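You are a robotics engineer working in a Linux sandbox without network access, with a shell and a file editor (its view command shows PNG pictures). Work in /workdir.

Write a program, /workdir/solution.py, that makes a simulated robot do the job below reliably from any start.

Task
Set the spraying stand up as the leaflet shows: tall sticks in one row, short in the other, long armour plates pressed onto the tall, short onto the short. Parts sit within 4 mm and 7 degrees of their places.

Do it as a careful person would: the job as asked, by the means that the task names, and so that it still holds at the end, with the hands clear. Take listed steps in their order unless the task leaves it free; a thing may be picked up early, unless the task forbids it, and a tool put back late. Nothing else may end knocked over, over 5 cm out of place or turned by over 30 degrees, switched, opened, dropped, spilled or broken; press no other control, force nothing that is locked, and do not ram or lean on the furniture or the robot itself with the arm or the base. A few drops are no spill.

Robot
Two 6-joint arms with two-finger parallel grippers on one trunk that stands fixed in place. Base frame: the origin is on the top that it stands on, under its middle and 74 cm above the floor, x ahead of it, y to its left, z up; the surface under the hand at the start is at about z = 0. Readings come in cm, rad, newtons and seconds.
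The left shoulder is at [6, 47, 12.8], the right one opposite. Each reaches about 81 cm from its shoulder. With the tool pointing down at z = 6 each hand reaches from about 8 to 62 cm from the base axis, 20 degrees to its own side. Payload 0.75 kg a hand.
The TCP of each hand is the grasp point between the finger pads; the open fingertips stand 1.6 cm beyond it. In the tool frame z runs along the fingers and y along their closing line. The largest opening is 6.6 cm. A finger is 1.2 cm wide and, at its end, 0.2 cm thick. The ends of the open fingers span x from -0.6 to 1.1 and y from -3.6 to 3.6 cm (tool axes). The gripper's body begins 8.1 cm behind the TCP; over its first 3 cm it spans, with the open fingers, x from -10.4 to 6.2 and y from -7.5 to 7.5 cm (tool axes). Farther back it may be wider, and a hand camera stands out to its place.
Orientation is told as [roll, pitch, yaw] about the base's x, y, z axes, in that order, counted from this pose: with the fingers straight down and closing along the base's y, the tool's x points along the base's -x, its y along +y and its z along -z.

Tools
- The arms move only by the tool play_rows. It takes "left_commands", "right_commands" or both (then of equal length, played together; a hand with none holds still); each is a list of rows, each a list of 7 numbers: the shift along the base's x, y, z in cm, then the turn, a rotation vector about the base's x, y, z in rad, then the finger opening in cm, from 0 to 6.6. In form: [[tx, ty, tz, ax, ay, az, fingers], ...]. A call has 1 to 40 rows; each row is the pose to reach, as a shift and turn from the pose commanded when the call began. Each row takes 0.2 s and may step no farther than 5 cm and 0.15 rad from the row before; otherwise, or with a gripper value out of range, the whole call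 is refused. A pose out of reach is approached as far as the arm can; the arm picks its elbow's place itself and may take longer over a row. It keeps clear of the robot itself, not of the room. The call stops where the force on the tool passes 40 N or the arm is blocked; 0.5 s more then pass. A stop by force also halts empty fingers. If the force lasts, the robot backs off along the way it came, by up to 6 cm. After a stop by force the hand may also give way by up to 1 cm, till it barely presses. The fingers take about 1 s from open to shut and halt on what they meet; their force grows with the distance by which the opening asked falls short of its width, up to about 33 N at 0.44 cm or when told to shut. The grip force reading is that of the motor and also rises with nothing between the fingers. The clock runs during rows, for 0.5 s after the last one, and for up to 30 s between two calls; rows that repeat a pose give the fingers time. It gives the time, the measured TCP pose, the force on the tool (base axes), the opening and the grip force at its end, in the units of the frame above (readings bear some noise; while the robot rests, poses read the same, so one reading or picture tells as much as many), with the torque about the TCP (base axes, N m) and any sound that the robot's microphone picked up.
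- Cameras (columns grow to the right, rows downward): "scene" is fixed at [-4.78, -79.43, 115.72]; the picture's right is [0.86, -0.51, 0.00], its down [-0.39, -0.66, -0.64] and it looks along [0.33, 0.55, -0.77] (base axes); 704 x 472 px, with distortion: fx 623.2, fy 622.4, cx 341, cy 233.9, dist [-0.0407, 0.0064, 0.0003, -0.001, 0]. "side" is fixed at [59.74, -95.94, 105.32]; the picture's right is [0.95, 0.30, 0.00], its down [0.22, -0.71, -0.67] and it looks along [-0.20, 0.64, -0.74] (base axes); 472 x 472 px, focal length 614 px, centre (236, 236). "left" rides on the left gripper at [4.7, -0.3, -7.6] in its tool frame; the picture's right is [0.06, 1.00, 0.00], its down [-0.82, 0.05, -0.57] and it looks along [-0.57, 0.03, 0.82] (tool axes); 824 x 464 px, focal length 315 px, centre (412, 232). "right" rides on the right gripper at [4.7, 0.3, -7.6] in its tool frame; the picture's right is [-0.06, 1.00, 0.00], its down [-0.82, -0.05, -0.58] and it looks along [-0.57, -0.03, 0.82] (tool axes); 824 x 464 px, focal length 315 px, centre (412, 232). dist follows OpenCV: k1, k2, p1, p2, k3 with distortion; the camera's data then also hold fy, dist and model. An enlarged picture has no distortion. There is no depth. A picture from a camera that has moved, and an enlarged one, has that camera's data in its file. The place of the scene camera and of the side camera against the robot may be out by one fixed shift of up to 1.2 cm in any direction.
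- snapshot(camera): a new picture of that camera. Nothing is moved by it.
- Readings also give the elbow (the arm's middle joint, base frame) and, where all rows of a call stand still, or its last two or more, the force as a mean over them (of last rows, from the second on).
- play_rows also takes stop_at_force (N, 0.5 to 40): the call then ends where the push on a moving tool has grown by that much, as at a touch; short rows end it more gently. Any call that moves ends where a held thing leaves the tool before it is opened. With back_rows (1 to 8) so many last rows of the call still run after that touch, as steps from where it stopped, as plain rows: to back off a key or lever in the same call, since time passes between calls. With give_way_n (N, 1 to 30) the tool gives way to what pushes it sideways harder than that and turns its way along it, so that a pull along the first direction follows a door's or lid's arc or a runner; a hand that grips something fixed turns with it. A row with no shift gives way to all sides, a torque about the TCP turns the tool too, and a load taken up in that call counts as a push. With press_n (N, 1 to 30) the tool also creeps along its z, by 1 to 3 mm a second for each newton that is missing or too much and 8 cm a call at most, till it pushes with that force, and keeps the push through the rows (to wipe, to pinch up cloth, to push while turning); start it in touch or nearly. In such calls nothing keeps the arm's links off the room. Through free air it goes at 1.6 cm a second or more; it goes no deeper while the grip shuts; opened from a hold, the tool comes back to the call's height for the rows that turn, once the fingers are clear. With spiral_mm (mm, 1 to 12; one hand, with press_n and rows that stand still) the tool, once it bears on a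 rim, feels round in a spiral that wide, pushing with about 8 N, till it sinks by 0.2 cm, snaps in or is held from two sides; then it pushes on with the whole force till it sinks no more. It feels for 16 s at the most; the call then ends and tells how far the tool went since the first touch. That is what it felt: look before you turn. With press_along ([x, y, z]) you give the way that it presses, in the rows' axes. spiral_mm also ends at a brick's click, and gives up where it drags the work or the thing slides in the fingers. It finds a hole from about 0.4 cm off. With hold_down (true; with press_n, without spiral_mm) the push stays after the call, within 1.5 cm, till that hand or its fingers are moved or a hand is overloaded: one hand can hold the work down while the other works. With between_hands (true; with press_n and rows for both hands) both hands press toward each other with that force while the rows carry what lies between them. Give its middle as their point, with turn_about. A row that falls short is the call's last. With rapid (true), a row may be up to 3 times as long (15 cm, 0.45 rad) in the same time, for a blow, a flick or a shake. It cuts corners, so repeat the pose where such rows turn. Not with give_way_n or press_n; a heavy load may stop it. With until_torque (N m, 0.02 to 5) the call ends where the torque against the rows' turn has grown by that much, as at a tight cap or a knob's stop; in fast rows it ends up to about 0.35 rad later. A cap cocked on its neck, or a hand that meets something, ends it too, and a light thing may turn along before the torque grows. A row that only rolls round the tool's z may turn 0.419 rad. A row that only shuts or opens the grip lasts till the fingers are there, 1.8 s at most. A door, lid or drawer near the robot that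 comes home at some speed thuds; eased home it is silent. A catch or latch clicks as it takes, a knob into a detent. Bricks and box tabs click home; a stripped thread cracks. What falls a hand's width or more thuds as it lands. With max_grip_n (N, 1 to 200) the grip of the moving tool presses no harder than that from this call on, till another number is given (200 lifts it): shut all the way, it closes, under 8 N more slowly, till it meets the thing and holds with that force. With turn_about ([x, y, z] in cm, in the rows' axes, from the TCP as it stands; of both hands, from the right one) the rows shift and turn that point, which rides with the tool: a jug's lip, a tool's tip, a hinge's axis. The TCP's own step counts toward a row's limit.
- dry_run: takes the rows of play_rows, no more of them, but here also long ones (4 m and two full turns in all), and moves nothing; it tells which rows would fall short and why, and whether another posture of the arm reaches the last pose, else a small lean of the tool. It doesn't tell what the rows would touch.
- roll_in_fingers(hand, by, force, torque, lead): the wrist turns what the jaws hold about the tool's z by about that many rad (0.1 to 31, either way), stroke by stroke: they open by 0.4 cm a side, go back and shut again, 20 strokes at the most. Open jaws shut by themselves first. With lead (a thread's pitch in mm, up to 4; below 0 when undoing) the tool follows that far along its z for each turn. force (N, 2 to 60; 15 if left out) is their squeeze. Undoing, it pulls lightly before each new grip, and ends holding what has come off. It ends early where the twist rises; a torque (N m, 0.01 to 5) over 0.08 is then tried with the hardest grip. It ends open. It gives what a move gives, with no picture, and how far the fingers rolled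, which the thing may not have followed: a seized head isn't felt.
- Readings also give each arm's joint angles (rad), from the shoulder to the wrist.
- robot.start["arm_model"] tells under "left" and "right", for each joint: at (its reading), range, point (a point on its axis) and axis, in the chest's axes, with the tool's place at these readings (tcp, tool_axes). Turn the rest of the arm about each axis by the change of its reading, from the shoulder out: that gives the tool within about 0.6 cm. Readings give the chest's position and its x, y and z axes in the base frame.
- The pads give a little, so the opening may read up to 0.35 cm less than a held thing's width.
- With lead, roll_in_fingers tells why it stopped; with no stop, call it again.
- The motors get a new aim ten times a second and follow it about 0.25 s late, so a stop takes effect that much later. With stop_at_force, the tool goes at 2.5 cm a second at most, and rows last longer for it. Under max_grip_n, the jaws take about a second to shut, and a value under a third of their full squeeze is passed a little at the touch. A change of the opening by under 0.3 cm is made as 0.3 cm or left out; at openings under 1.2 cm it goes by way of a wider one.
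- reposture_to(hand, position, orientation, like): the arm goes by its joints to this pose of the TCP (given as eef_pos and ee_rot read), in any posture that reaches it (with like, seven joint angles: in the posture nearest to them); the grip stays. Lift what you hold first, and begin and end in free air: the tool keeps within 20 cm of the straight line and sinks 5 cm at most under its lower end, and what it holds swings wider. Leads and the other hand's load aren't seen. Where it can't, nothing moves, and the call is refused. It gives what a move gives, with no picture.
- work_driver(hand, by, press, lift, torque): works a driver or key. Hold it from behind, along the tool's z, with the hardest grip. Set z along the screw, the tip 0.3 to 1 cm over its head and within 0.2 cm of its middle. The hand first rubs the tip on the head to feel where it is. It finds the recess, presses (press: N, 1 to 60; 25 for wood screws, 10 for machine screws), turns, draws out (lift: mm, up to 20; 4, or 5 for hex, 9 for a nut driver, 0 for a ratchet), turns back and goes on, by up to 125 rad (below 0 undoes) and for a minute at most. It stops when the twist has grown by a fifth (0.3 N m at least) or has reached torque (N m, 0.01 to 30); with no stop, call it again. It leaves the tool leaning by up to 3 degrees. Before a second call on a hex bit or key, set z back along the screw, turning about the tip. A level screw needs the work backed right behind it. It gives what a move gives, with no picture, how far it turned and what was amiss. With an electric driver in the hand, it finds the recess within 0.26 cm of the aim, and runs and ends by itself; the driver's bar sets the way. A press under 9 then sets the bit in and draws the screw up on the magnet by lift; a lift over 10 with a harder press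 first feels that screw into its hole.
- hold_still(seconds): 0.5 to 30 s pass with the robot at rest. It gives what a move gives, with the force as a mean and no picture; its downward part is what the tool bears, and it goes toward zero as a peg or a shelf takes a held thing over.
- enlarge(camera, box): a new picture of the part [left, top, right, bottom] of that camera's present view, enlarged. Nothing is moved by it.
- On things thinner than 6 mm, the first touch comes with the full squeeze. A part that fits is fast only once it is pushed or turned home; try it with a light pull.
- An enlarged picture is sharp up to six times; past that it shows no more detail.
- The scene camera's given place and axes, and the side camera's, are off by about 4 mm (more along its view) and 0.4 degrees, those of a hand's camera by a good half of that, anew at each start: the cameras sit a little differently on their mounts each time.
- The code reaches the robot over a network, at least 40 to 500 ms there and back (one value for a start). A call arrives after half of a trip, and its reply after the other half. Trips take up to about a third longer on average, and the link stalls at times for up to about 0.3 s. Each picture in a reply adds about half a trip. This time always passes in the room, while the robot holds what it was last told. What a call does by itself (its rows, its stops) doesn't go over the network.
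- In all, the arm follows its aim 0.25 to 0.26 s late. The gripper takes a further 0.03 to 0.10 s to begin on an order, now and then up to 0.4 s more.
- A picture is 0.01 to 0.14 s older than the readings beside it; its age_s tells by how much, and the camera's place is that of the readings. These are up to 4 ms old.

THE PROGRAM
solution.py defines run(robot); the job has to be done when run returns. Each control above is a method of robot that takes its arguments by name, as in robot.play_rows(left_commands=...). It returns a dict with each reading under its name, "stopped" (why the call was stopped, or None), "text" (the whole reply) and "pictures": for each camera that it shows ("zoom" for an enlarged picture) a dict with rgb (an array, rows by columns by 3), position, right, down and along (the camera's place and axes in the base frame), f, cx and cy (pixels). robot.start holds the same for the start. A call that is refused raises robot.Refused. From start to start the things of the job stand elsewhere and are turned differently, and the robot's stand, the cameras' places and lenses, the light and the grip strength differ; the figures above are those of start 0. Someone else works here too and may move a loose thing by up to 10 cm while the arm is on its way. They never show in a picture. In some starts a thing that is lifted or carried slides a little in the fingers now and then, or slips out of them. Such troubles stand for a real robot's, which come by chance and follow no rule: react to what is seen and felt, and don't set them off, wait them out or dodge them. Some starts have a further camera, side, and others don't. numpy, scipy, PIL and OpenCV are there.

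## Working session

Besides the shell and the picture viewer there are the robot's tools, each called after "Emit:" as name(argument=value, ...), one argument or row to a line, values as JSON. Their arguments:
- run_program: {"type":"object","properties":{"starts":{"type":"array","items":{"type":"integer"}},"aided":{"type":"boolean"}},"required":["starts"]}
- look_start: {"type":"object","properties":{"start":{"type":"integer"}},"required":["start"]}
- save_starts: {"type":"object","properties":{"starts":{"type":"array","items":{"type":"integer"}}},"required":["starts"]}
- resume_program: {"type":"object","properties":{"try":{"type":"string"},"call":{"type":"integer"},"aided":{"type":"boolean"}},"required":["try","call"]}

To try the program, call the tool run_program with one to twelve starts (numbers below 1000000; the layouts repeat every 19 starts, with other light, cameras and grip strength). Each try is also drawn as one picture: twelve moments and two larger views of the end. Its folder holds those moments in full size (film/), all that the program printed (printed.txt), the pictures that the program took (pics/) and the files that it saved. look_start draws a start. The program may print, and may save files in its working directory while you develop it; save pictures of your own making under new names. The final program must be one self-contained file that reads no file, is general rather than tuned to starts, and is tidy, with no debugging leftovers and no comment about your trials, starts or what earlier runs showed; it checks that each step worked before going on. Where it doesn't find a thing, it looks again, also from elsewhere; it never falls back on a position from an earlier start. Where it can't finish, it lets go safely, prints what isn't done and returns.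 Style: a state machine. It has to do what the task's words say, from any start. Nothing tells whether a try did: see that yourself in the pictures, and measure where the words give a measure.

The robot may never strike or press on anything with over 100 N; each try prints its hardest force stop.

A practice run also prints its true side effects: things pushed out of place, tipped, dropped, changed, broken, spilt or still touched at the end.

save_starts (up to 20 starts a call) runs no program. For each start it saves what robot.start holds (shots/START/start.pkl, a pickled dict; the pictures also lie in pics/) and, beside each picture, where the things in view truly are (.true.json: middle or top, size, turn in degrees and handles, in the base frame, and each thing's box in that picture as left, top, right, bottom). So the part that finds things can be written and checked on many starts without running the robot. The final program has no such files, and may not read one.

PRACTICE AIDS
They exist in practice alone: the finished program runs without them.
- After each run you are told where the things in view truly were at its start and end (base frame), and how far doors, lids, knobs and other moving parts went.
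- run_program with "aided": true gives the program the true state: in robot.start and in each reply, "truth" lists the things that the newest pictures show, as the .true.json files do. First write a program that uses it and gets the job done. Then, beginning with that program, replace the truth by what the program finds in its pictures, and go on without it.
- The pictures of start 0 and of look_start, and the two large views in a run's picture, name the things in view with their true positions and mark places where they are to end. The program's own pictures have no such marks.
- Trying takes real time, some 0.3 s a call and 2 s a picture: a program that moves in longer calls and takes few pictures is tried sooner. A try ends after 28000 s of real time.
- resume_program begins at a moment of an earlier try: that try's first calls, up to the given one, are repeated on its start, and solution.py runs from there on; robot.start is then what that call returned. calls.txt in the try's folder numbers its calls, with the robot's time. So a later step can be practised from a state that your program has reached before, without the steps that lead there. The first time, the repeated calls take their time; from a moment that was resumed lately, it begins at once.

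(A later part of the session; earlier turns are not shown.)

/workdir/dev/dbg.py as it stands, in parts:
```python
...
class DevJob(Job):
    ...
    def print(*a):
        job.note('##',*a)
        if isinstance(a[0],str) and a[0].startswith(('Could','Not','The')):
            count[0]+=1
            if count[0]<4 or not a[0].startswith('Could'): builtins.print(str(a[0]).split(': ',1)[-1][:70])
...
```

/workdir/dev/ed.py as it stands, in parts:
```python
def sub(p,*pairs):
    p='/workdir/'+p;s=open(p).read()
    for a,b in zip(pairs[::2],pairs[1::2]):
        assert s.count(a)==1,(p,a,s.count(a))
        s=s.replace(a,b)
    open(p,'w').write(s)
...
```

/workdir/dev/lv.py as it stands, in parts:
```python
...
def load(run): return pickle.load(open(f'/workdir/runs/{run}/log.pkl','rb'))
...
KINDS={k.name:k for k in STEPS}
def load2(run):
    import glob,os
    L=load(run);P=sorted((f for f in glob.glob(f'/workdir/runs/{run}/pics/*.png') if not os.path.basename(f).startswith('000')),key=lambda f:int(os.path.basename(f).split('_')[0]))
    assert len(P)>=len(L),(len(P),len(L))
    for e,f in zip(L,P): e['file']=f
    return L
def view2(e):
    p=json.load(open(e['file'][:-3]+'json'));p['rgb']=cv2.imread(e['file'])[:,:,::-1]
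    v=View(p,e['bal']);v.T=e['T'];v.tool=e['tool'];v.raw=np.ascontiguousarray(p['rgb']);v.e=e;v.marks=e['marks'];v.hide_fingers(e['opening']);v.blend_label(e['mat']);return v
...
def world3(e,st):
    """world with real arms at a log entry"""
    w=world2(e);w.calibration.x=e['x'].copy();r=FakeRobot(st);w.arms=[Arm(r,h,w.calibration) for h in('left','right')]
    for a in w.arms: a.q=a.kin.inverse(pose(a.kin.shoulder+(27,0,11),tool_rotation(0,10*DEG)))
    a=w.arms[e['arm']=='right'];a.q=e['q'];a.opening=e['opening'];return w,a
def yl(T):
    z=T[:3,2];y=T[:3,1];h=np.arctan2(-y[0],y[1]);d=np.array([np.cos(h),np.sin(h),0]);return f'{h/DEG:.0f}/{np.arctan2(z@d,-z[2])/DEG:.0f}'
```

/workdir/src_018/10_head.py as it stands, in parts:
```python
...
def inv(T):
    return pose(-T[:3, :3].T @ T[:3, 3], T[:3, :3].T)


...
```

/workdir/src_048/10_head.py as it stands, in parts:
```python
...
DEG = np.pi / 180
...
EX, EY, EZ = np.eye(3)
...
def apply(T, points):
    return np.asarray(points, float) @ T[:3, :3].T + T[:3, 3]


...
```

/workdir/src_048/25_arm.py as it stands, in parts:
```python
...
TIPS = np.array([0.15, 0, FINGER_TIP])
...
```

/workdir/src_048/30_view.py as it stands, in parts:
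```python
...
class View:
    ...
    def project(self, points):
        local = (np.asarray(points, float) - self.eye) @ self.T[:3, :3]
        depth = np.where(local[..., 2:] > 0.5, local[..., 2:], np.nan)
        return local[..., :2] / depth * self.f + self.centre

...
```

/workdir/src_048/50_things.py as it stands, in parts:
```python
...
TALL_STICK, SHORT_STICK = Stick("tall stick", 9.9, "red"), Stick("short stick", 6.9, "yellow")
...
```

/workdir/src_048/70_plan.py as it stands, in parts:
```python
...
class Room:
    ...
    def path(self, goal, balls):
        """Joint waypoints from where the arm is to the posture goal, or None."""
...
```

View /workdir/v/z.png

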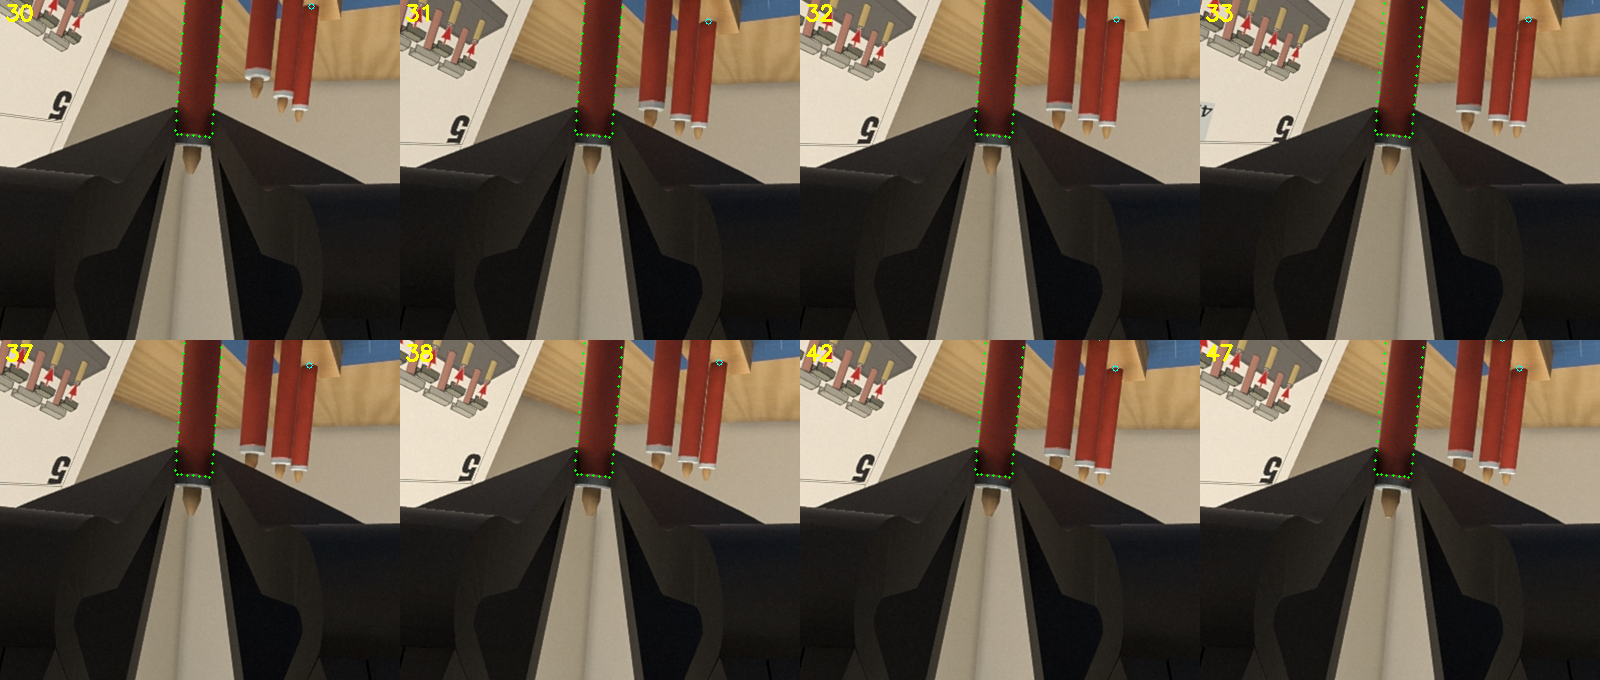

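```bash
cd /workdir/dev; cat ../src/80_hold.py; cat > q11.py <<'EOF'
from lv import *
L=load2('048_start22');e=L[30];v=view2(e);w,arm=world3(e,22)
print('tips in stick',apply(inv(e['hold'][1]),TIPS),TALL_STICK.high)
for kind in (TALL_STICK,SHORT_STICK):
    G=kind.grasps
    for T,c,f in zip(G.tools,G.costs,G.firm):
        if f:
            P=e['tool']@inv(T);print(kind.name,yl(T),'z',apply(T,TIPS)[2].round(1),'cost',round(c,2),'shoulder',v.project(apply(P,kind.low*EZ)).round(),'tip',v.project(apply(P,-kind.half*EZ)).round())
EOF
python q11.py
```

```text
# ------------------------------------------------------- a part in the fingers

class Hold:
    """A part between the fingers; T is its pose in the tool's axes."""
    PADS = pose((0.15, 0, 0.9))

    def __init__(self, arm, part, width):
        self.arm, self.part, self.kind, self.width = arm, part, part.kind, width
        self.T = inv(arm.tool) @ part.T
        self.T[1, 3] = 0.0
        if isinstance(self.kind, Stick):
            axis = unit(self.T[:3, 2] * [1, 0, 1])
            self.T[:3, :3] = np.c_[np.cross(EY, axis), EY, axis]
            self.pinch = apply(self.T, apply(inv(self.T), self.PADS[:3, 3]) * EZ)
        self.taken = self.T
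        self.attempts, self.snaps = 0, arm.snaps

    @property
    def snapped(self):
        """Whether the part has been heard to click home."""
        return self.arm.snaps > self.snaps

    @property
    def lost(self):
        return self.arm.opening < 0.6

    @property
    def square(self):
        """Whether the opening is what the part's width lets expect."""
        return abs(self.arm.opening + 0.12 - self.width) < 0.14

    @property
    def firm(self):
        """Whether the part is held so that it can be mounted."""
        return isinstance(self.kind, Stick) or (abs(self.T[1, 1]) > np.cos(7 * DEG) and self.T[2, 2] < -0.5
                                                and abs(apply(inv(self.T), self.PADS[:3, 3])[0]) < 1.0)

    @property
    def foot(self):
        """The middle of the part's underside, in the tool's axes."""
        return apply(self.T, -self.kind.half * EZ)

    def balls(self):
        own = np.c_[apply(self.T, self.kind.balls[:, :3]), self.kind.balls[:, 3]]
        return np.vstack([hand_balls(self.width), own])

    def _fit_stick(self, view):
        """A stick slides along itself and swings about the pads: its coloured run tells how far."""
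        kind = self.kind
        across, _, along = apply(inv(self.T), self.pinch)
        start, pinch = view.tool @ self.T @ pose(across * EX), along * EZ
        fit = fit_pose(kind, start, [view], start @ pose(pinch), (1e-3, 0.25, 1e-3, 3 * DEG, 1e-3, 1e-3), (0.3, 0.15))
        if not view.shows(apply(fit.T, kind.low * EZ)):
            return fit
        pivot = fit.T @ pose(pinch)
        turns, slides = (grid.ravel() for grid in np.meshgrid(np.arange(-40, 40.1, 1) * DEG, np.arange(-3, 3, 0.1)))
        depths = np.array([-0.4, -0.2, -0.1, 0.1, 0.2, 0.4, 0.8, 1.5])
        front = np.sign(apply(inv(pivot), view.eye)[0]) * 0.4
        probes = np.array([(front, y, z) for y in (-0.45, 0.45) for z in np.r_[kind.low + depths, kind.high - depths]])
        points = apply(pivot, (probes - pinch + slides[:, None, None] * EZ) @ rot(np.outer(turns, EY)).swapaxes(1, 2))
        wrong = np.where(view.shows(points), np.abs(view.colour_at(kind.colour, points) - np.tile(depths > 0, 4)), 0.15)
        k = np.argmin(wrong.sum(1) + 0.6 * np.abs(slides) + 3 * np.abs(turns))
        frame = pivot @ pose(rotation=rot(EY * turns[k]))
        sigma = (0.2, 0.25, 0.5, 3 * DEG, 10 * DEG, 1e-3)
        return fit_pose(kind, frame @ pose(slides[k] * EZ - pinch), [view], frame, sigma, (0.25, 0.12, 0.12))

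    def _fit_plate(self, view):
        pads = view.tool @ self.PADS
        askew = 1.5 * DEG if self.square else 15 * DEG
        sigma = (0.25, 0.1 if self.square else 0.25, 0.25, askew, 8 * DEG, askew)

        def fitted(step):
            start = nudged(pads, np.array(step, float)) @ inv(self.PADS) @ self.taken
            return fit_pose(self.kind, start, [view], pads, sigma, (0.4, 0.2, 0.1))

        fit = fitted([0] * 6)
        if fit.found < 0.9:
            steps = [(x, 0, z, 0, turn * DEG, 0) for x in (-0.7, 0, 0.7) for z in (-0.7, 0, 0.7)
                     for turn in (-25, 0, 25)]
            other = max(map(fitted, steps), key=lambda fit: fit.found * fit.seen)
            if other.found * other.seen > fit.found * fit.seen + 0.15:
                fit, self.taken = other, inv(view.tool) @ other.T
        return fit

    def measure(self, view, world):
        """Fits the part's pose in the fingers anew, and hides it in the view; tells whether it showed."""
        whole = copy.copy(view)
        whole.masks = dict(view.masks, free=np.pad(~view.blank()[2:-2, 2:-2], 2))
        sight = world.sight(whole, apply(view.tool, self.T[:3, 3]), self.kind.half.max() + 4) or whole
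        fit = self._fit_stick(sight) if isinstance(self.kind, Stick) else self._fit_plate(sight)
        stick_stays = isinstance(self.kind, Stick) and is_near(view.tool @ self.T, fit.T, 0.15, 2 * DEG)
        shown = fit.found > (0.25 if stick_stays else 0.5)
        if shown:
            self.T = inv(view.tool) @ fit.T
        box = apply(view.tool @ self.T, CORNERS * (self.kind.half + 0.3))
        view.masks["free"] = view.masks["free"] & ~view.silhouette(box)
        return shown


tips in stick [0.12 0.02 3.38] 3.6500000000000004
tall stick -0/5 z 1.4 cost 0.43 shoulder [408. 129.] tip [409. 116.]
tall stick -0/5 z 0.3 cost 0.54 shoulder [408. 139.] tip [408. 125.]
tall stick -0/15 z 1.4 cost 0.13 shoulder [409. 107.] tip [410.  89.]
tall stick -0/15 z 0.3 cost 0.24 shoulder [409. 121.] tip [410. 101.]
tall stick -0/24 z 1.5 cost 0.13 shoulder [410.  87.] tip [411.  63.]
tall stick -0/24 z 0.4 cost 0.24 shoulder [410. 104.] tip [411.  79.]
tall stick -0/32 z 1.5 cost 0.13 shoulder [412.  68.] tip [413.  40.]
tall stick -0/32 z 0.4 cost 0.24 shoulder [411.  90.] tip [412.  59.]
tall stick -0/39 z 1.6 cost 0.13 shoulder [412.  52.] tip [414.  18.]
tall stick -0/39 z 0.5 cost 0.24 shoulder [411.  78.] tip [413.  41.]
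tall stick -0/46 z 1.7 cost 0.49 shoulder [413.  36.] tip [415.  -5.]
tall stick -0/46 z 0.6 cost 0.24 shoulder [412.  66.] tip [414.  23.]
tall stick -0/53 z 1.8 cost 0.81 shoulder [414.  20.] tip [417. -29.]
tall stick -0/53 z 0.7 cost 0.29 shoulder [413.  55.] tip [415.   5.]
tall stick -0/52 z 1.2 cost 1.5 shoulder [413.  53.] tip [415.   8.]
tall stick -0/60 z 1.2 cost 1.5 shoulder [413.  42.] tip [416. -12.]
tall stick -0/67 z 1.2 cost 1.5 shoulder [414.  34.] tip [417. -28.]
short stick -0/5 z -0.1 cost 0.43 shoulder [407. 161.] tip [408. 142.]
short stick -0/5 z -1.2 cost 0.54 shoulder [407. 176.] tip [407. 154.]
short stick -0/15 z -0.1 cost 0.13 shoulder [408. 149.] tip [409. 125.]
short stick -0/15 z -1.2 cost 0.24 shoulder [407. 169.] tip [408. 141.]
short stick -0/24 z -0.0 cost 0.13 shoulder [408. 140.] tip [410. 110.]
short stick -0/24 z -1.1 cost 0.24 shoulder [407. 163.] tip [409. 130.]
short stick -0/32 z 0.0 cost 0.13 shoulder [409. 132.] tip [410.  96.]
short stick -0/32 z -1.1 cost 0.24 shoulder [408. 159.] tip [409. 120.]
short stick -0/39 z 0.1 cost 0.13 shoulder [409. 125.] tip [411.  85.]
short stick -0/39 z -1.0 cost 0.24 shoulder [408. 155.] tip [410. 112.]
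short stick -0/46 z 0.2 cost 0.13 shoulder [410. 120.] tip [412.  74.]
short stick -0/46 z -0.9 cost 0.24 shoulder [408. 152.] tip [410. 105.]
short stick -0/53 z 0.3 cost 0.13 shoulder [410. 115.] tip [412.  64.]
short stick -0/53 z -0.8 cost 0.24 shoulder [408. 150.] tip [411.  99.]
short stick -0/52 z -0.3 cost 1.5 shoulder [408. 142.] tip [411.  94.]
short stick -0/60 z -0.3 cost 1.5 shoulder [409. 140.] tip [411.  88.]
short stick -0/67 z -0.3 cost 1.5 shoulder [409. 139.] tip [411.  84.]
```

```bash
cd /workdir/dev; grep -n "def camera_in_tool" -A5 ../src/25_arm.py; cat > e23.py <<'EOF'
from ed import *
sub('src/80_hold.py','''        """Whether the part is held so that it can be mounted."""
        return isinstance(self.kind, Stick) or (abs(self.T[1, 1]) > np.cos(7 * DEG) and self.T[2, 2] < -0.5
                                                and abs(apply(inv(self.T), self.PADS[:3, 3])[0]) < 1.0)
''','''        """Whether the part is held so that it can be mounted; a stick's lower end has to be in the picture."""
        if isinstance(self.kind, Stick):
            _, down, along = apply(inv(self.arm.eye) @ self.T, self.kind.low * EZ)
            return -0.72 < down / along < -0.05
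        return (abs(self.T[1, 1]) > np.cos(7 * DEG) and self.T[2, 2] < -0.5
                and abs(apply(inv(self.T), self.PADS[:3, 3])[0]) < 1.0)
''')
EOF
python e23.py; cd ..; dev/build.sh; cd dev; cat > q12.py <<'EOF'
from lv import *
import glob,os
R=[]
for d in sorted(glob.glob('/workdir/runs/04[1468]_*')):
    run=os.path.basename(d);L=load(run);arms={}
    for i,e in enumerate(L):
        if e['hold'] and 'stick' in e['hold'][0] and e['state']=='INSERT':
            if e['arm'] not in arms: arms[e['arm']]=world3(e,int(run.split('start')[1]))[1]
            k=KINDS[e['hold'][0]];_,y,z=apply(inv(arms[e['arm']].eye)@e['hold'][1],k.low*EZ);R.append(y/z)
            if not -0.69<y/z<-0.16: print(run,i,k.name,round(y/z,3),yl(e['tool']))
print(len(R),np.percentile(R,[0,1,5,50,95,99,100]))
a=list(arms.values())[0]
for k in (TALL_STICK,SHORT_STICK):
    for T,f in list(zip(k.grasps.tools,k.grasps.firm))[14:20]:
        _,y,z=apply(inv(a.eye)@inv(T),k.low*EZ);print(k.name,yl(T),f,round(y/z,2))
EOF
python q12.py
```

```text
86:    def camera_in_tool(self, errors=None):
87-        errors = self.calibration.errors(self.name) if errors is None else errors
88-        return nudged(self.eye, errors[Calibration.EYE])
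89-
90-    @property
91-    def tool(self):
044_start170 94 tall stick -0.055 61/-45
044_start171 157 short stick -0.108 -107/-43
044_start179 136 short stick -0.127 -179/-38
046_start9 23 tall stick -0.045 46/-45
046_start9 28 tall stick -0.049 31/-43
046_start9 38 tall stick -0.049 46/-44
046_start9 43 tall stick -0.048 32/-44
046_start9 59 tall stick -0.04 45/-44
046_start9 66 tall stick -0.043 31/-43
048_start22 18 tall stick -0.868 11/61
048_start22 25 tall stick -0.864 13/60
048_start22 33 tall stick -0.877 56/62
048_start22 38 tall stick -0.877 58/61
048_start22 42 tall stick -0.876 59/60
048_start22 47 tall stick -0.876 58/61
048_start22 51 tall stick -0.875 59/61
048_start22 56 tall stick -0.875 58/60
048_start22 61 tall stick -0.875 56/62
048_start22 66 tall stick -0.879 58/60
048_start22 71 tall stick -0.879 59/60
337 [-0.88 -0.88 -0.61 -0.42 -0.26 -0.05 -0.04]
tall stick -0/-45 False -0.05
tall stick -0/-38 False -0.09
tall stick -0/52 True -0.59
tall stick -0/60 True -0.63
tall stick -0/67 True -0.66
tall stick -0/90 False -0.71
short stick -0/-45 False -0.1
short stick -0/-38 False -0.12
short stick -0/52 True -0.3
short stick -0/60 True -0.31
short stick -0/67 True -0.31
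short stick -0/90 False -0.3
```

```bash
cd /workdir/dev; python - <<'EOF'
from ed import *
sub('src/80_hold.py','-0.72 < down / along < -0.05','-0.72 < down / along < -0.14')
EOF
cd ..; dev/build.sh; awk 'length>120{print FILENAME": "FNR}' solution.py; python dev/unused.py 2>&1 | tail -5; python -m pyflakes solution.py 2>&1 | head; python -c "import solution"; grep -n "open(\|pickle\|truth" solution.py; wc -l solution.py; cp -r src src_049
```

```text
def release
def thumb
def inspect
def recover
def finish
python3.13: No module named pyflakes
2774 solution.py
```

Emit:
run_program(
  starts=[192,193,194,195,196,197,198,199,200,201,202,203],
)

```text
start 192: the program ran to its end; ended at 980 s after 601 calls; force stops 0; side effects: none; picture: runs/049_start192/film.png
truly, at the start (base frame, cm): tall painting stick middle [44.0, 14.0, 6.1], turned -90.0 degrees; tall painting stick middle [44.0, 19.0, 6.1], turned -90.0 degrees; tall painting stick middle [44.0, 24.0, 6.1], turned -90.0 degrees; tall painting stick middle [44.0, 29.0, 6.1], turned -90.0 degrees; short painting stick middle [44.0, -24.0, 4.6], turned -90.0 degrees; short painting stick middle [44.0, -29.0, 4.6], turned -90.0 degrees; short painting stick middle [44.0, -34.0, 4.6], turned -90.0 degrees; short painting stick middle [44.0, -39.0, 4.6], turned -90.0 degrees; long bent armour plate middle [31.5, 5.7, 1.5], turned -90.0 degrees; long bent armour plate middle [42.5, 36.6, 1.0], turned 13.0 degrees; long bent armour plate middle [25.2, 26.9, 1.5], turned -85.0 degrees; long bent armour plate middle [21.2, 9.3, 1.5], turned 76.0 degrees; short bent armour plate middle [46.3, -19.3, 1.5], turned -40.0 degrees; short bent armour plate middle [52.0, -45.4, 0.7],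 turned 114.0 degrees; short bent armour plate middle [24.2, -7.6, 1.5], turned -27.0 degrees; short bent armour plate middle [17.2, -32.3, 0.7], turned -89.0 degrees
truly, at the end (base frame, cm): tall painting stick middle [44.2, -13.1, 6.5], turned 167.0 degrees; tall painting stick middle [44.2, -7.7, 6.5], turned -150.0 degrees; tall painting stick middle [44.3, 3.1, 6.5], turned -105.0 degrees; tall painting stick middle [44.2, -2.3, 6.5], turned -119.0 degrees; short painting stick middle [38.8, 3.1, 5.0], turned -46.0 degrees; short painting stick middle [38.8, -13.1, 5.0], turned -106.0 degrees; short painting stick middle [38.8, -7.7, 5.0], turned -120.0 degrees; short painting stick middle [38.8, -2.3, 5.0], turned -120.0 degrees; long bent armour plate middle [44.2, -7.7, 11.2], turned -90.0 degrees; long bent armour plate middle [44.2, -13.1, 11.2], turned 90.0 degrees; long bent armour plate middle [44.3, 3.1, 11.2], turned 90.0 degrees; long bent armour plate middle [44.2, -2.3, 11.2], turned 90.0 degrees; short bent armour plate middle [38.8, -7.7, 8.2], turned -90.0 degrees; short bent armour plate middle [38.8, -2.3, 8.2], turned -91.0 degrees; short bent armour plate middle [38.8, -13.1, 8.2], turned 90.0 degrees; short bent armour plate middle [38.8, 3.1, 8.2], turned 89.0 degrees
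Could not line the part up just above its place: the long plate does not come over its place
Could not line the part up just above its place: the short plate does not come over its place
Could not line the part up just above its place: the short plate does not come over its place
The stand is set up.

start 193: the program ran to its end; ended at 1798 s after 913 calls; force stops 0; side effects: prep plate on the floor; picture: runs/049_start193/film.png
truly, at the start (base frame, cm): tall painting stick middle [44.0, 19.0, 6.1], turned -90.0 degrees; tall painting stick middle [44.0, 24.0, 6.1], turned -90.0 degrees; tall painting stick middle [44.0, 29.0, 6.1], turned -90.0 degrees; tall painting stick middle [44.0, 34.0, 6.1], turned -90.0 degrees; short painting stick middle [44.0, -19.0, 4.6], turned -90.0 degrees; short painting stick middle [44.0, -24.0, 4.6], turned -90.0 degrees; short painting stick middle [44.0, -29.0, 4.6], turned -90.0 degrees; short painting stick middle [44.0, -34.0, 4.6], turned -90.0 degrees; long bent armour plate middle [48.3, 16.0, 1.5], turned 71.0 degrees; long bent armour plate middle [31.6, 37.7, 1.5], turned 63.0 degrees; long bent armour plate middle [22.7, 22.3, 1.5], turned 138.0 degrees; long bent armour plate middle [27.0, 1.4, 1.5], turned 35.0 degrees; short bent armour plate middle [44.5, -14.9, 1.5], turned -143.0 degrees; short bent armour plate middle [51.5, -30.4, 1.0], turned -89.0 degrees; short bent armour plate middle [26.1, 8.8, 1.5], turned 76.0 degrees; short bent armour plate middle [24.0, -25.1, 1.5], turned -17.0 degrees
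truly, at the end (base frame, cm): tall painting stick middle [44.2, -8.1, 6.5], turned -141.0 degrees; tall painting stick middle [44.1, 8.1, 6.5], turned -83.0 degrees; tall painting stick middle [44.1, 2.8, 6.5], turned -5.0 degrees; tall painting stick middle [44.1, -2.7, 6.5], turned -110.0 degrees; short painting stick middle [38.7, 2.8, 5.0], turned 2.0 degrees; short painting stick middle [38.7, 8.1, 5.0], turned -112.0 degrees; short painting stick middle [38.7, -8.0, 5.0], turned -65.0 degrees; short painting stick middle [38.7, -2.7, 5.0], turned -73.0 degrees; long bent armour plate middle [44.1, 8.1, 11.2], turned 118.0 degrees; long bent armour plate middle [44.2, -8.1, 11.2], turned -49.0 degrees; long bent armour plate middle [44.1, 2.8, 11.2], turned -113.0 degrees; long bent armour plate middle [44.1, -2.7, 11.2], turned 114.0 degrees; short bent armour plate middle [-80.2, -105.7, -73.3], turned -11.0 degrees; short bent armour plate middle [38.7, 2.8, 8.2], turned -90.0 degrees; short bent armour plate middle [38.7, -8.0, 8.2], turned 90.0 degrees; short bent armour plate middle [38.7, -2.7, 8.2], turned 90.0 degrees
Could not press a plate onto its stick: the right arm was stopped: stopped in row 3 (right hand): the held thing left the tool; the commanded pose is now the measured one
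Could not decide which part goes where next: no short plate is in sight and in reach
Could not decide which part goes where next: no short plate is in sight and in reach
Could not decide which part goes where next: no short plate is in sight and in reach
Could not decide which part goes where next: no short plate is in sight and in reach
Could not decide which part goes where next: no short plate is in sight and in reach
Could not hover over the part and measure it: the short plate does not show where it was
Could not hover over the part and measure it: the short plate does not show where it was
Could not decide which part goes where next: no short plate is in sight and in reach
Could not decide which part goes where next: no short plate is in sight and in reach
Not done: short plate 4

start 194: the program ran to its end; ended at 1276 s after 650 calls; force stops 0; side effects: none; picture: runs/049_start194/film.png
truly, at the start (base frame, cm): tall painting stick middle [44.0, 14.0, 6.1], turned -90.0 degrees; tall painting stick middle [44.0, 19.0, 6.1], turned -90.0 degrees; tall painting stick middle [44.0, 24.0, 6.1], turned -90.0 degrees; tall painting stick middle [44.0, 29.0, 6.1], turned -90.0 degrees; short painting stick middle [44.0, -24.0, 4.6], turned -90.0 degrees; short painting stick middle [44.0, -29.0, 4.6], turned -90.0 degrees; short painting stick middle [44.0, -34.0, 4.6], turned -90.0 degrees; short painting stick middle [44.0, -39.0, 4.6], turned -90.0 degrees; long bent armour plate middle [48.8, 10.3, 1.5], turned 17.0 degrees; long bent armour plate middle [48.5, 29.0, 1.5], turned -104.0 degrees; long bent armour plate middle [23.6, 12.1, 1.5], turned -68.0 degrees; long bent armour plate middle [25.0, 31.0, 1.5], turned -84.0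 degrees; short bent armour plate middle [32.4, 0.0, 1.5], turned -25.0 degrees; short bent armour plate middle [48.1, -40.4, 1.5], turned -4.0 degrees; short bent armour plate middle [21.2, -11.2, 1.5], turned 87.0 degrees; short bent armour plate middle [20.7, -29.8, 1.5], turned -22.0 degrees
truly, at the end (base frame, cm): tall painting stick middle [44.3, -13.2, 6.5], turned 167.0 degrees; tall painting stick middle [44.2, -7.8, 6.5], turned -177.0 degrees; tall painting stick middle [44.1, 3.0, 6.5], turned -119.0 degrees; short painting stick middle [38.7, 3.0, 5.0], turned -47.0 degrees; short painting stick middle [38.9, -13.2, 5.0], turned -103.0 degrees; short painting stick middle [38.8, -7.8, 5.0], turned -119.0 degrees; short painting stick middle [38.7, -2.4, 5.0], turned -118.0 degrees; long bent armour plate middle [44.1, 3.0, 11.2], turned -90.0 degrees; long bent armour plate middle [44.1, -2.4, 11.2], turned -87.0 degrees; long bent armour plate middle [44.3, -13.2, 11.2], turned -90.0 degrees; long bent armour plate middle [44.2, -7.8, 11.2], turned -88.0 degrees; short bent armour plate middle [38.8, -7.8, 8.2], turned -88.0 degrees; short bent armour plate middle [38.9, -13.2, 8.2], turned 90.0 degrees; short bent armour plate middle [38.7, 3.0, 8.2], turned 90.0 degrees; short bent armour plate middle [38.7, -2.4, 8.2], turned 92.0 degrees; duster middle [23.1, -71.2, 1.6], its own corners [[17.3, -77.6, 0.1], [13.3, -70.4, 0.3], [31.7, -69.4, 0.1], [29.7, -78.1, 0.1]], 27% lying open
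The stand is set up.

start 195: the program ran to its end; ended at 982 s after 535 calls; force stops 0; side effects: none; picture: runs/049_start195/film.png
truly, at the start (base frame, cm): tall painting stick middle [39.0, 19.0, 6.1], turned -90.0 degrees; tall painting stick middle [39.0, 24.0, 6.1], turned -90.0 degrees; tall painting stick middle [39.0, 29.0, 6.1], turned -90.0 degrees; tall painting stick middle [39.0, 34.0, 6.1], turned -90.0 degrees; short painting stick middle [39.0, -19.0, 4.6], turned -90.0 degrees; short painting stick middle [39.0, -24.0, 4.6], turned -90.0 degrees; short painting stick middle [39.0, -29.0, 4.6], turned -90.0 degrees; short painting stick middle [39.0, -34.0, 4.6], turned -90.0 degrees; long bent armour plate middle [47.0, 17.8, 0.9], turned 73.0 degrees; long bent armour plate middle [47.1, 38.3, 0.9], turned 110.0 degrees; long bent armour plate middle [21.8, 37.2, 1.5], turned 17.0 degrees; long bent armour plate middle [24.9, 0.0, 1.5], turned -59.0 degrees; short bent armour plate middle [26.9, -16.5, 1.5], turned -110.0 degrees; short bent armour plate middle [43.9, -39.0, 1.5], turned 174.0 degrees; short bent armour plate middle [18.0, 5.7, 1.5], turned -161.0 degrees; short bent armour plate middle [21.7, -29.6, 1.5], turned -146.0 degrees
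truly, at the end (base frame, cm): tall painting stick middle [39.2, -8.0, 6.5], turned -166.0 degrees; tall painting stick middle [39.1, 8.2, 6.5], turned -107.0 degrees; tall painting stick middle [39.2, -2.6, 6.5], turned -77.0 degrees; tall painting stick middle [39.2, 2.8, 6.5], turned -120.0 degrees; short painting stick middle [33.8, 8.2, 5.0], turned -150.0 degrees; short painting stick middle [33.8, 2.8, 5.0], turned -134.0 degrees; short painting stick middle [33.8, -8.0, 5.0], turned -100.0 degrees; short painting stick middle [33.8, -2.6, 5.0], turned -129.0 degrees; long bent armour plate middle [39.1, 8.2, 11.2], turned 88.0 degrees; long bent armour plate middle [39.2, 2.8, 11.2], turned -90.0 degrees; long bent armour plate middle [39.2, -8.0, 11.2], turned 89.0 degrees; long bent armour plate middle [39.2, -2.6, 11.2], turned -89.0 degrees; short bent armour plate middle [33.8, -8.0, 8.2], turned -87.0 degrees; short bent armour plate middle [33.8, -2.6, 8.2], turned -90.0 degrees; short bent armour plate middle [33.8, 2.8, 8.2], turned -89.0 degrees; short bent armour plate middle [33.8, 8.2, 8.2], turned 90.0 degrees
The stand is set up.

start 196: the program ran to its end; ended at 1004 s after 594 calls; force stops 0; side effects: none; picture: runs/049_start196/film.png
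truly, at the start (base frame, cm): tall painting stick middle [39.0, 19.0, 6.1], turned -90.0 degrees; tall painting stick middle [39.0, 24.0, 6.1], turned -90.0 degrees; tall painting stick middle [39.0, 29.0, 6.1], turned -90.0 degrees; tall painting stick middle [39.0, 34.0, 6.1], turned -90.0 degrees; short painting stick middle [39.0, -19.0, 4.6], turned -90.0 degrees; short painting stick middle [39.0, -24.0, 4.6], turned -90.0 degrees; short painting stick middle [39.0, -29.0, 4.6], turned -90.0 degrees; short painting stick middle [39.0, -34.0, 4.6], turned -90.0 degrees; long bent armour plate middle [26.3, -9.1, 1.5], turned 150.0 degrees; long bent armour plate middle [26.6, 39.2, 1.5], turned -12.0 degrees; long bent armour plate middle [22.6, 7.8, 1.5], turned -118.0 degrees; long bent armour plate middle [16.7, 16.4, 1.5], turned -46.0 degrees; short bent armour plate middle [26.5, -1.2, 1.5], turned 69.0 degrees; short bent armour plate middle [26.3, -34.2, 1.5], turned 84.0 degrees; short bent armour plate middle [23.0, -20.1, 1.5], turned -138.0 degrees; short bent armour plate middle [14.2, -23.9, 0.7], turned 74.0 degrees
truly, at the end (base frame, cm): tall painting stick middle [39.2, 2.7, 6.5], turned -101.0 degrees; tall painting stick middle [39.2, -2.7, 6.5], turned -138.0 degrees; tall painting stick middle [39.1, 8.2, 6.5], turned -58.0 degrees; tall painting stick middle [39.3, -8.1, 6.5], turned -112.0 degrees; short painting stick middle [33.7, 8.1, 5.0], turned -147.0 degrees; short painting stick middle [33.9, -8.1, 5.0], turned -117.0 degrees; short painting stick middle [33.8, -2.7, 5.0], turned -118.0 degrees; short painting stick middle [33.8, 2.7, 5.0], turned -122.0 degrees; long bent armour plate middle [39.3, -8.1, 11.2], turned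 91.0 degrees; long bent armour plate middle [39.2, 2.7, 11.2], turned -87.0 degrees; long bent armour plate middle [39.2, -2.7, 11.2], turned -90.0 degrees; long bent armour plate middle [39.1, 8.2, 11.2], turned -89.0 degrees; short bent armour plate middle [33.7, 8.1, 8.2], turned 90.0 degrees; short bent armour plate middle [33.8, -2.7, 8.2], turned 91.0 degrees; short bent armour plate middle [33.8, 2.7, 8.2], turned -90.0 degrees; short bent armour plate middle [33.9, -8.1, 8.2], turned 91.0 degrees
Could not press a plate onto its stick: the long plate finds no stick under it
Could not hover over the part and measure it: the short plate does not show where it was
The stand is set up.

start 197: the program ran to its end; ended at 1175 s after 621 calls; force stops 1, the hardest at 40 N; side effects: none; picture: runs/049_start197/film.png
truly, at the start (base frame, cm): tall painting stick middle [44.0, 19.0, 6.1], turned -90.0 degrees; tall painting stick middle [44.0, 24.0, 6.1], turned -90.0 degrees; tall painting stick middle [44.0, 29.0, 6.1], turned -90.0 degrees; tall painting stick middle [44.0, 34.0, 6.1], turned -90.0 degrees; short painting stick middle [44.0, -19.0, 4.6], turned -90.0 degrees; short painting stick middle [44.0, -24.0, 4.6], turned -90.0 degrees; short painting stick middle [44.0, -29.0, 4.6], turned -90.0 degrees; short painting stick middle [44.0, -34.0, 4.6], turned -90.0 degrees; long bent armour plate middle [38.9, 16.5, 1.5], turned 111.0 degrees; long bent armour plate middle [52.7, 27.8, 0.9], turned -116.0 degrees; long bent armour plate middle [28.1, -9.2, 1.5], turned -151.0 degrees; long bent armour plate middle [21.8, 16.7, 1.5], turned 123.0 degrees; short bent armour plate middle [31.7, -0.6, 1.5], turned -16.0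 degrees; short bent armour plate middle [42.8, -40.7, 1.2], turned -117.0 degrees; short bent armour plate middle [24.9, -1.0, 1.5], turned -122.0 degrees; short bent armour plate middle [30.0, -23.4, 1.5], turned -44.0 degrees
truly, at the end (base frame, cm): tall painting stick middle [44.4, -8.0, 6.5], turned -179.0 degrees; tall painting stick middle [44.2, 8.2, 6.5], turned -106.0 degrees; tall painting stick middle [44.3, 2.8, 6.5], turned -103.0 degrees; tall painting stick middle [44.3, -2.6, 6.5], turned -134.0 degrees; short painting stick middle [38.8, 8.2, 5.0], turned -148.0 degrees; short painting stick middle [38.9, -2.6, 5.0], turned -136.0 degrees; short painting stick middle [38.9, -8.0, 5.0], turned -105.0 degrees; short painting stick middle [38.8, 2.8, 5.0], turned -112.0 degrees; long bent armour plate middle [44.3, 2.8, 11.2], turned 92.0 degrees; long bent armour plate middle [44.2, 8.2, 11.2], turned 93.0 degrees; long bent armour plate middle [44.3, -2.6, 11.2], turned -89.0 degrees; long bent armour plate middle [44.4, -8.0, 11.2], turned 92.0 degrees; short bent armour plate middle [38.8, 2.8, 8.2], turned -89.0 degrees; short bent armour plate middle [38.9, -8.0, 8.2], turned -90.0 degrees; short bent armour plate middle [38.9, -2.6, 8.2], turned -92.0 degrees; short bent armour plate middle [38.8, 8.2, 8.2], turned 93.0 degrees
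Could not close the fingers on the part: the short plate is not where it was
Could not press a plate onto its stick: the right arm was stopped: stopped in row 3 (right hand): the force on the tool passed its limit at 40 N (the readings are from after the stop); the commanded pose is now the measured one
The stand is set up.

start 198: the program ran to its end; ended at 1211 s after 673 calls; force stops 0; side effects: none; picture: runs/049_start198/film.png
truly, at the start (base frame, cm): tall painting stick middle [44.0, 14.0, 6.1], turned -90.0 degrees; tall painting stick middle [44.0, 19.0, 6.1], turned -90.0 degrees; tall painting stick middle [44.0, 24.0, 6.1], turned -90.0 degrees; tall painting stick middle [44.0, 29.0, 6.1], turned -90.0 degrees; short painting stick middle [44.0, -24.0, 4.6], turned -90.0 degrees; short painting stick middle [44.0, -29.0, 4.6], turned -90.0 degrees; short painting stick middle [44.0, -34.0, 4.6], turned -90.0 degrees; short painting stick middle [44.0, -39.0, 4.6], turned -90.0 degrees; long bent armour plate middle [48.5, 16.5, 1.5], turned -170.0 degrees; long bent armour plate middle [40.4, 34.9, 1.5], turned -123.0 degrees; long bent armour plate middle [24.4, -2.3, 1.5], turned -36.0 degrees; long bent armour plate middle [26.7, 8.0, 1.5], turned 126.0 degrees; short bent armour plate middle [31.3, 1.0, 1.5], turned -11.0 degrees; short bent armour plate middle [37.1, -31.7, 1.5], turned -120.0 degrees; short bent armour plate middle [25.4, -12.4, 1.5], turned -105.0 degrees; short bent armour plate middle [29.3, -36.2, 1.5], turned -48.0 degrees
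truly, at the end (base frame, cm): tall painting stick middle [44.0, -13.2, 6.5], turned -112.0 degrees; tall painting stick middle [44.1, -7.8, 6.5], turned -113.0 degrees; tall painting stick middle [44.2, 3.0, 6.5], turned -120.0 degrees; tall painting stick middle [44.1, -2.4, 6.5], turned -105.0 degrees; short painting stick middle [38.7, -13.1, 5.0], turned -104.0 degrees; short painting stick middle [38.7, -7.8, 5.0], turned -119.0 degrees; short painting stick middle [38.8, 3.1, 5.0], turned -56.0 degrees; short painting stick middle [38.8, -2.4, 5.0], turned -90.0 degrees; long bent armour plate middle [44.1, -7.8, 11.2], turned 89.0 degrees; long bent armour plate middle [44.0, -13.2, 11.2], turned 90.0 degrees; long bent armour plate middle [44.2, 3.0, 11.2], turned -90.0 degrees; long bent armour plate middle [44.1, -2.4, 11.2], turned 90.0 degrees; short bent armour plate middle [38.8, 3.1, 8.2], turned -90.0 degrees; short bent armour plate middle [38.7, -13.1, 8.2], turned -90.0 degrees; short bent armour plate middle [38.8, -2.4, 8.2], turned -91.0 degrees; short bent armour plate middle [38.7, -7.8, 8.2], turned 89.0 degrees
Could not line the part up just above its place: the tall stick does not come over its place
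Could not press a plate onto its stick: the long plate does not go onto its pin
Could not press a plate onto its stick: the long plate finds no stick under it
Could not hover over the part and measure it: the long plate does not show where it was
The stand is set up.

start 199: the program ran to its end; ended at 1045 s after 566 calls; force stops 0; side effects: none; picture: runs/049_start199/film.png
truly, at the start (base frame, cm): tall painting stick middle [39.0, 19.0, 6.1], turned -90.0 degrees; tall painting stick middle [39.0, 24.0, 6.1], turned -90.0 degrees; tall painting stick middle [39.0, 29.0, 6.1], turned -90.0 degrees; tall painting stick middle [39.0, 34.0, 6.1], turned -90.0 degrees; short painting stick middle [39.0, -19.0, 4.6], turned -90.0 degrees; short painting stick middle [39.0, -24.0, 4.6], turned -90.0 degrees; short painting stick middle [39.0, -29.0, 4.6], turned -90.0 degrees; short painting stick middle [39.0, -34.0, 4.6], turned -90.0 degrees; long bent armour plate middle [35.1, 18.8, 1.5], turned -111.0 degrees; long bent armour plate middle [30.2, 31.9, 1.5], turned 99.0 degrees; long bent armour plate middle [23.8, -8.5, 1.5], turned -18.0 degrees; long bent armour plate middle [23.3, 4.7, 1.5], turned 25.0 degrees; short bent armour plate middle [47.0, -1.7, 0.9], turned -51.0 degrees; short bent armour plate middle [44.2, -41.5, 0.7], turned 7.0 degrees; short bent armour plate middle [21.5, -21.3, 1.5], turned -46.0 degrees; short bent armour plate middle [13.7, -30.7, 0.9], turned 88.0 degrees
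truly, at the end (base frame, cm): tall painting stick middle [39.2, -8.0, 6.5], turned -159.0 degrees; tall painting stick middle [39.2, -2.6, 6.5], turned -60.0 degrees; tall painting stick middle [39.2, 2.8, 6.5], turned -62.0 degrees; tall painting stick middle [39.1, 8.1, 6.5], turned -127.0 degrees; short painting stick middle [33.7, 8.1, 5.0], turned -156.0 degrees; short painting stick middle [33.8, 2.7, 5.0], turned -132.0 degrees; short painting stick middle [33.9, -8.1, 5.0], turned -102.0 degrees; short painting stick middle [33.8, -2.7, 5.0], turned -115.0 degrees; long bent armour plate middle [39.1, 8.1, 11.2], turned 92.0 degrees; long bent armour plate middle [39.2, -8.0, 11.2], turned -90.0 degrees; long bent armour plate middle [39.2, 2.8, 11.2], turned -90.0 degrees; long bent armour plate middle [39.2, -2.6, 11.2], turned 91.0 degrees; short bent armour plate middle [33.8, -2.7, 8.2], turned -89.0 degrees; short bent armour plate middle [33.9, -8.1, 8.2], turned 90.0 degrees; short bent armour plate middle [33.7, 8.1, 8.2], turned -90.0 degrees; short bent armour plate middle [33.8, 2.7, 8.2], turned -89.0 degrees
The stand is set up.

start 200: the program ran to its end; ended at 920 s after 535 calls; force stops 0; side effects: none; picture: runs/049_start200/film.png
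truly, at the start (base frame, cm): tall painting stick middle [44.0, 19.0, 6.1], turned -90.0 degrees; tall painting stick middle [44.0, 24.0, 6.1], turned -90.0 degrees; tall painting stick middle [44.0, 29.0, 6.1], turned -90.0 degrees; tall painting stick middle [44.0, 34.0, 6.1], turned -90.0 degrees; short painting stick middle [44.0, -19.0, 4.6], turned -90.0 degrees; short painting stick middle [44.0, -24.0, 4.6], turned -90.0 degrees; short painting stick middle [44.0, -29.0, 4.6], turned -90.0 degrees; short painting stick middle [44.0, -34.0, 4.6], turned -90.0 degrees; long bent armour plate middle [38.9, 18.4, 1.5], turned 8.0 degrees; long bent armour plate middle [52.1, 38.3, 1.0], turned 119.0 degrees; long bent armour plate middle [23.5, 34.3, 1.5], turned 123.0 degrees; long bent armour plate middle [26.0, -2.2, 1.5], turned 62.0 degrees; short bent armour plate middle [35.6, -20.1, 1.5], turned 171.0 degrees; short bent armour plate middle [33.7, -34.8, 1.5], turned -155.0 degrees; short bent armour plate middle [24.1, -20.1, 1.5], turned 17.0 degrees; short bent armour plate middle [27.5, -34.1, 1.5], turned 45.0 degrees
truly, at the end (base frame, cm): tall painting stick middle [44.2, -8.2, 6.5], turned -179.0 degrees; tall painting stick middle [44.1, 8.1, 6.5], turned -104.0 degrees; tall painting stick middle [44.2, 2.6, 6.5], turned -104.0 degrees; tall painting stick middle [44.2, -2.8, 6.5], turned -120.0 degrees; short painting stick middle [38.7, 8.0, 5.0], turned -30.0 degrees; short painting stick middle [38.8, -8.2, 5.0], turned -101.0 degrees; short painting stick middle [38.8, -2.8, 5.0], turned -118.0 degrees; short painting stick middle [38.8, 2.7, 5.0], turned -118.0 degrees; long bent armour plate middle [44.2, -8.2, 11.2], turned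 -90.0 degrees; long bent armour plate middle [44.1, 8.1, 11.2], turned -90.0 degrees; long bent armour plate middle [44.2, 2.6, 11.2], turned -89.0 degrees; long bent armour plate middle [44.2, -2.8, 11.2], turned 90.0 degrees; short bent armour plate middle [38.7, 8.0, 8.2], turned -90.0 degrees; short bent armour plate middle [38.8, -2.8, 8.2], turned -90.0 degrees; short bent armour plate middle [38.8, 2.7, 8.2], turned 90.0 degrees; short bent armour plate middle [38.8, -8.2, 8.2], turned 91.0 degrees
Could not hover over the part and measure it: the long plate does not show where it was
The stand is set up.

start 201: the program ran to its end; ended at 1251 s after 583 calls; force stops 0; side effects: none; picture: runs/049_start201/film.png
truly, at the start (base frame, cm): tall painting stick middle [44.0, 19.0, 6.1], turned -90.0 degrees; tall painting stick middle [44.0, 24.0, 6.1], turned -90.0 degrees; tall painting stick middle [44.0, 29.0, 6.1], turned -90.0 degrees; tall painting stick middle [44.0, 34.0, 6.1], turned -90.0 degrees; short painting stick middle [44.0, -19.0, 4.6], turned -90.0 degrees; short painting stick middle [44.0, -24.0, 4.6], turned -90.0 degrees; short painting stick middle [44.0, -29.0, 4.6], turned -90.0 degrees; short painting stick middle [44.0, -34.0, 4.6], turned -90.0 degrees; long bent armour plate middle [38.9, 16.7, 1.5], turned 84.0 degrees; long bent armour plate middle [51.8, 37.8, 1.2], turned 149.0 degrees; long bent armour plate middle [19.1, -1.1, 1.2], turned -6.0 degrees; long bent armour plate middle [23.1, 23.8, 1.5], turned -173.0 degrees; short bent armour plate middle [43.6, -14.0, 1.5], turned 171.0 degrees; short bent armour plate middle [43.7, -38.4, 1.5], turned -47.0 degrees; short bent armour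 plate middle [19.2, -7.3, 0.9], turned 74.0 degrees; short bent armour plate middle [24.3, -31.3, 1.5], turned -177.0 degrees
truly, at the end (base frame, cm): tall painting stick middle [44.1, -8.1, 6.5], turned -164.0 degrees; tall painting stick middle [44.1, 8.2, 6.5], turned -105.0 degrees; tall painting stick middle [44.1, 2.8, 6.5], turned -95.0 degrees; tall painting stick middle [44.1, -2.7, 6.5], turned -122.0 degrees; short painting stick middle [38.7, 2.8, 5.0], turned -120.0 degrees; short painting stick middle [38.7, 8.2, 5.0], turned -44.0 degrees; short painting stick middle [38.8, -8.0, 5.0], turned -106.0 degrees; short painting stick middle [38.8, -2.6, 5.0], turned -120.0 degrees; long bent armour plate middle [44.1, 2.8, 11.2], turned -90.0 degrees; long bent armour plate middle [44.1, 8.2, 11.2], turned 91.0 degrees; long bent armour plate middle [44.1, -2.7, 11.2], turned -91.0 degrees; long bent armour plate middle [44.1, -8.1, 11.2], turned 89.0 degrees; short bent armour plate middle [38.7, 2.8, 8.2], turned 90.0 degrees; short bent armour plate middle [38.8, -2.6, 8.2], turned -90.0 degrees; short bent armour plate middle [38.8, -8.0, 8.2], turned -91.0 degrees; short bent armour plate middle [38.7, 8.2, 8.2], turned -90.0 degrees
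Could not close the fingers on the part: the long plate is not where it was
Could not hover over the part and measure it: the long plate does not show where it was
The stand is set up.

start 202: the program ran to its end; ended at 1183 s after 658 calls; force stops 0; side effects: none; picture: runs/049_start202/film.png
truly, at the start (base frame, cm): tall painting stick middle [39.0, 19.0, 6.1], turned -90.0 degrees; tall painting stick middle [39.0, 24.0, 6.1], turned -90.0 degrees; tall painting stick middle [39.0, 29.0, 6.1], turned -90.0 degrees; tall painting stick middle [39.0, 34.0, 6.1], turned -90.0 degrees; short painting stick middle [39.0, -19.0, 4.6], turned -90.0 degrees; short painting stick middle [39.0, -24.0, 4.6], turned -90.0 degrees; short painting stick middle [39.0, -29.0, 4.6], turned -90.0 degrees; short painting stick middle [39.0, -34.0, 4.6], turned -90.0 degrees; long bent armour plate middle [33.8, 15.4, 1.5], turned 25.0 degrees; long bent armour plate middle [46.6, 41.2, 0.7], turned -90.0 degrees; long bent armour plate middle [14.5, -3.3, 1.2], turned 44.0 degrees; long bent armour plate middle [8.5, 14.0, 0.7], turned -43.0 degrees; short bent armour plate middle [44.2, -18.7, 1.5], turned 24.0 degrees; short bent armour plate middle [35.1, -29.5, 1.5], turned -151.0 degrees; short bent armour plate middle [20.1, -9.8, 1.5], turned 131.0 degrees; short bent armour plate middle [18.8, -33.8, 1.5], turned 110.0 degrees
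truly, at the end (base frame, cm): tall painting stick middle [39.1, -8.0, 6.5], turned -164.0 degrees; tall painting stick middle [39.2, 2.7, 6.5], turned -80.0 degrees; tall painting stick middle [39.2, 8.1, 6.5], turned -109.0 degrees; tall painting stick middle [39.2, -2.6, 6.5], turned -122.0 degrees; short painting stick middle [33.8, 8.2, 5.0], turned -167.0 degrees; short painting stick middle [33.8, -2.6, 5.0], turned 28.0 degrees; short painting stick middle [33.8, -8.0, 5.0], turned -81.0 degrees; short painting stick middle [33.8, 2.8, 5.0], turned -115.0 degrees; long bent armour plate middle [39.2, 8.1, 11.2], turned 91.0 degrees; long bent armour plate middle [39.2, 2.7, 11.2], turned 88.0 degrees; long bent armour plate middle [39.2, -2.6, 11.2], turned -93.0 degrees; long bent armour plate middle [39.1, -8.0, 11.2], turned -89.0 degrees; short bent armour plate middle [33.8, -8.0, 8.2], turned -90.0 degrees; short bent armour plate middle [33.8, -2.6, 8.2], turned -90.0 degrees; short bent armour plate middle [33.8, 2.8, 8.2], turned 89.0 degrees; short bent armour plate middle [33.8, 8.2, 8.2], turned -89.0 degrees
Could not line the part up just above its place: the long plate does not come over its place
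Could not turn a mounted plate into line: the fingers do not get round the short plate
The stand is set up.

start 203: the program ran to its end; ended at 1106 s after 584 calls; force stops 1, the hardest at 40 N; side effects: none; picture: runs/049_start203/film.png
truly, at the start (base frame, cm): tall painting stick middle [39.0, 19.0, 6.1], turned -90.0 degrees; tall painting stick middle [39.0, 24.0, 6.1], turned -90.0 degrees; tall painting stick middle [39.0, 29.0, 6.1], turned -90.0 degrees; tall painting stick middle [39.0, 34.0, 6.1], turned -90.0 degrees; short painting stick middle [39.0, -19.0, 4.6], turned -90.0 degrees; short painting stick middle [39.0, -24.0, 4.6], turned -90.0 degrees; short painting stick middle [39.0, -29.0, 4.6], turned -90.0 degrees; short painting stick middle [39.0, -34.0, 4.6], turned -90.0 degrees; long bent armour plate middle [27.9, 10.2, 1.5], turned -90.0 degrees; long bent armour plate middle [28.8, 39.3, 1.5], turned 61.0 degrees; long bent armour plate middle [18.5, 19.4, 1.5], turned 12.0 degrees; long bent armour plate middle [19.4, 3.2, 1.5], turned 47.0 degrees; short bent armour plate middle [43.4, -14.7, 1.5], turned -16.0 degrees; short bent armour plate middle [37.0, -39.1, 1.5], turned -68.0 degrees; short bent armour plate middle [23.6, -7.4, 1.5], turned -124.0 degrees; short bent armour plate middle [15.9, -29.8, 1.5], turned 150.0 degrees
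truly, at the end (base frame, cm): tall painting stick middle [39.2, 8.1, 6.5], turned -64.0 degrees; tall painting stick middle [39.2, 2.8, 6.5], turned -88.0 degrees; tall painting stick middle [39.3, -2.7, 6.5], turned -124.0 degrees; tall painting stick middle [39.3, -8.0, 6.5], turned -101.0 degrees; short painting stick middle [33.9, 8.1, 5.0], turned -148.0 degrees; short painting stick middle [33.9, -8.0, 5.0], turned -105.0 degrees; short painting stick middle [33.8, -2.7, 5.0], turned -119.0 degrees; short painting stick middle [33.8, 2.7, 5.0], turned -123.0 degrees; long bent armour plate middle [39.2, 8.1, 11.2], turned -91.0 degrees; long bent armour plate middle [39.3, -8.0, 11.2], turned 92.0 degrees; long bent armour plate middle [39.3, -2.7, 11.2], turned 89.0 degrees; long bent armour plate middle [39.2, 2.8, 11.2], turned 89.0 degrees; short bent armour plate middle [33.9, -8.0, 8.2], turned -91.0 degrees; short bent armour plate middle [33.9, 8.1, 8.2], turned -91.0 degrees; short bent armour plate middle [33.8, 2.7, 8.2], turned -90.0 degrees; short bent armour plate middle [33.8, -2.7, 8.2], turned 90.0 degrees
Could not press a plate onto its stick: the left arm was stopped: stopped in row 3 (left hand): the force on the tool passed its limit at 40 N (the readings are from after the stop); the commanded pose is now the measured one
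The stand is set up.
```

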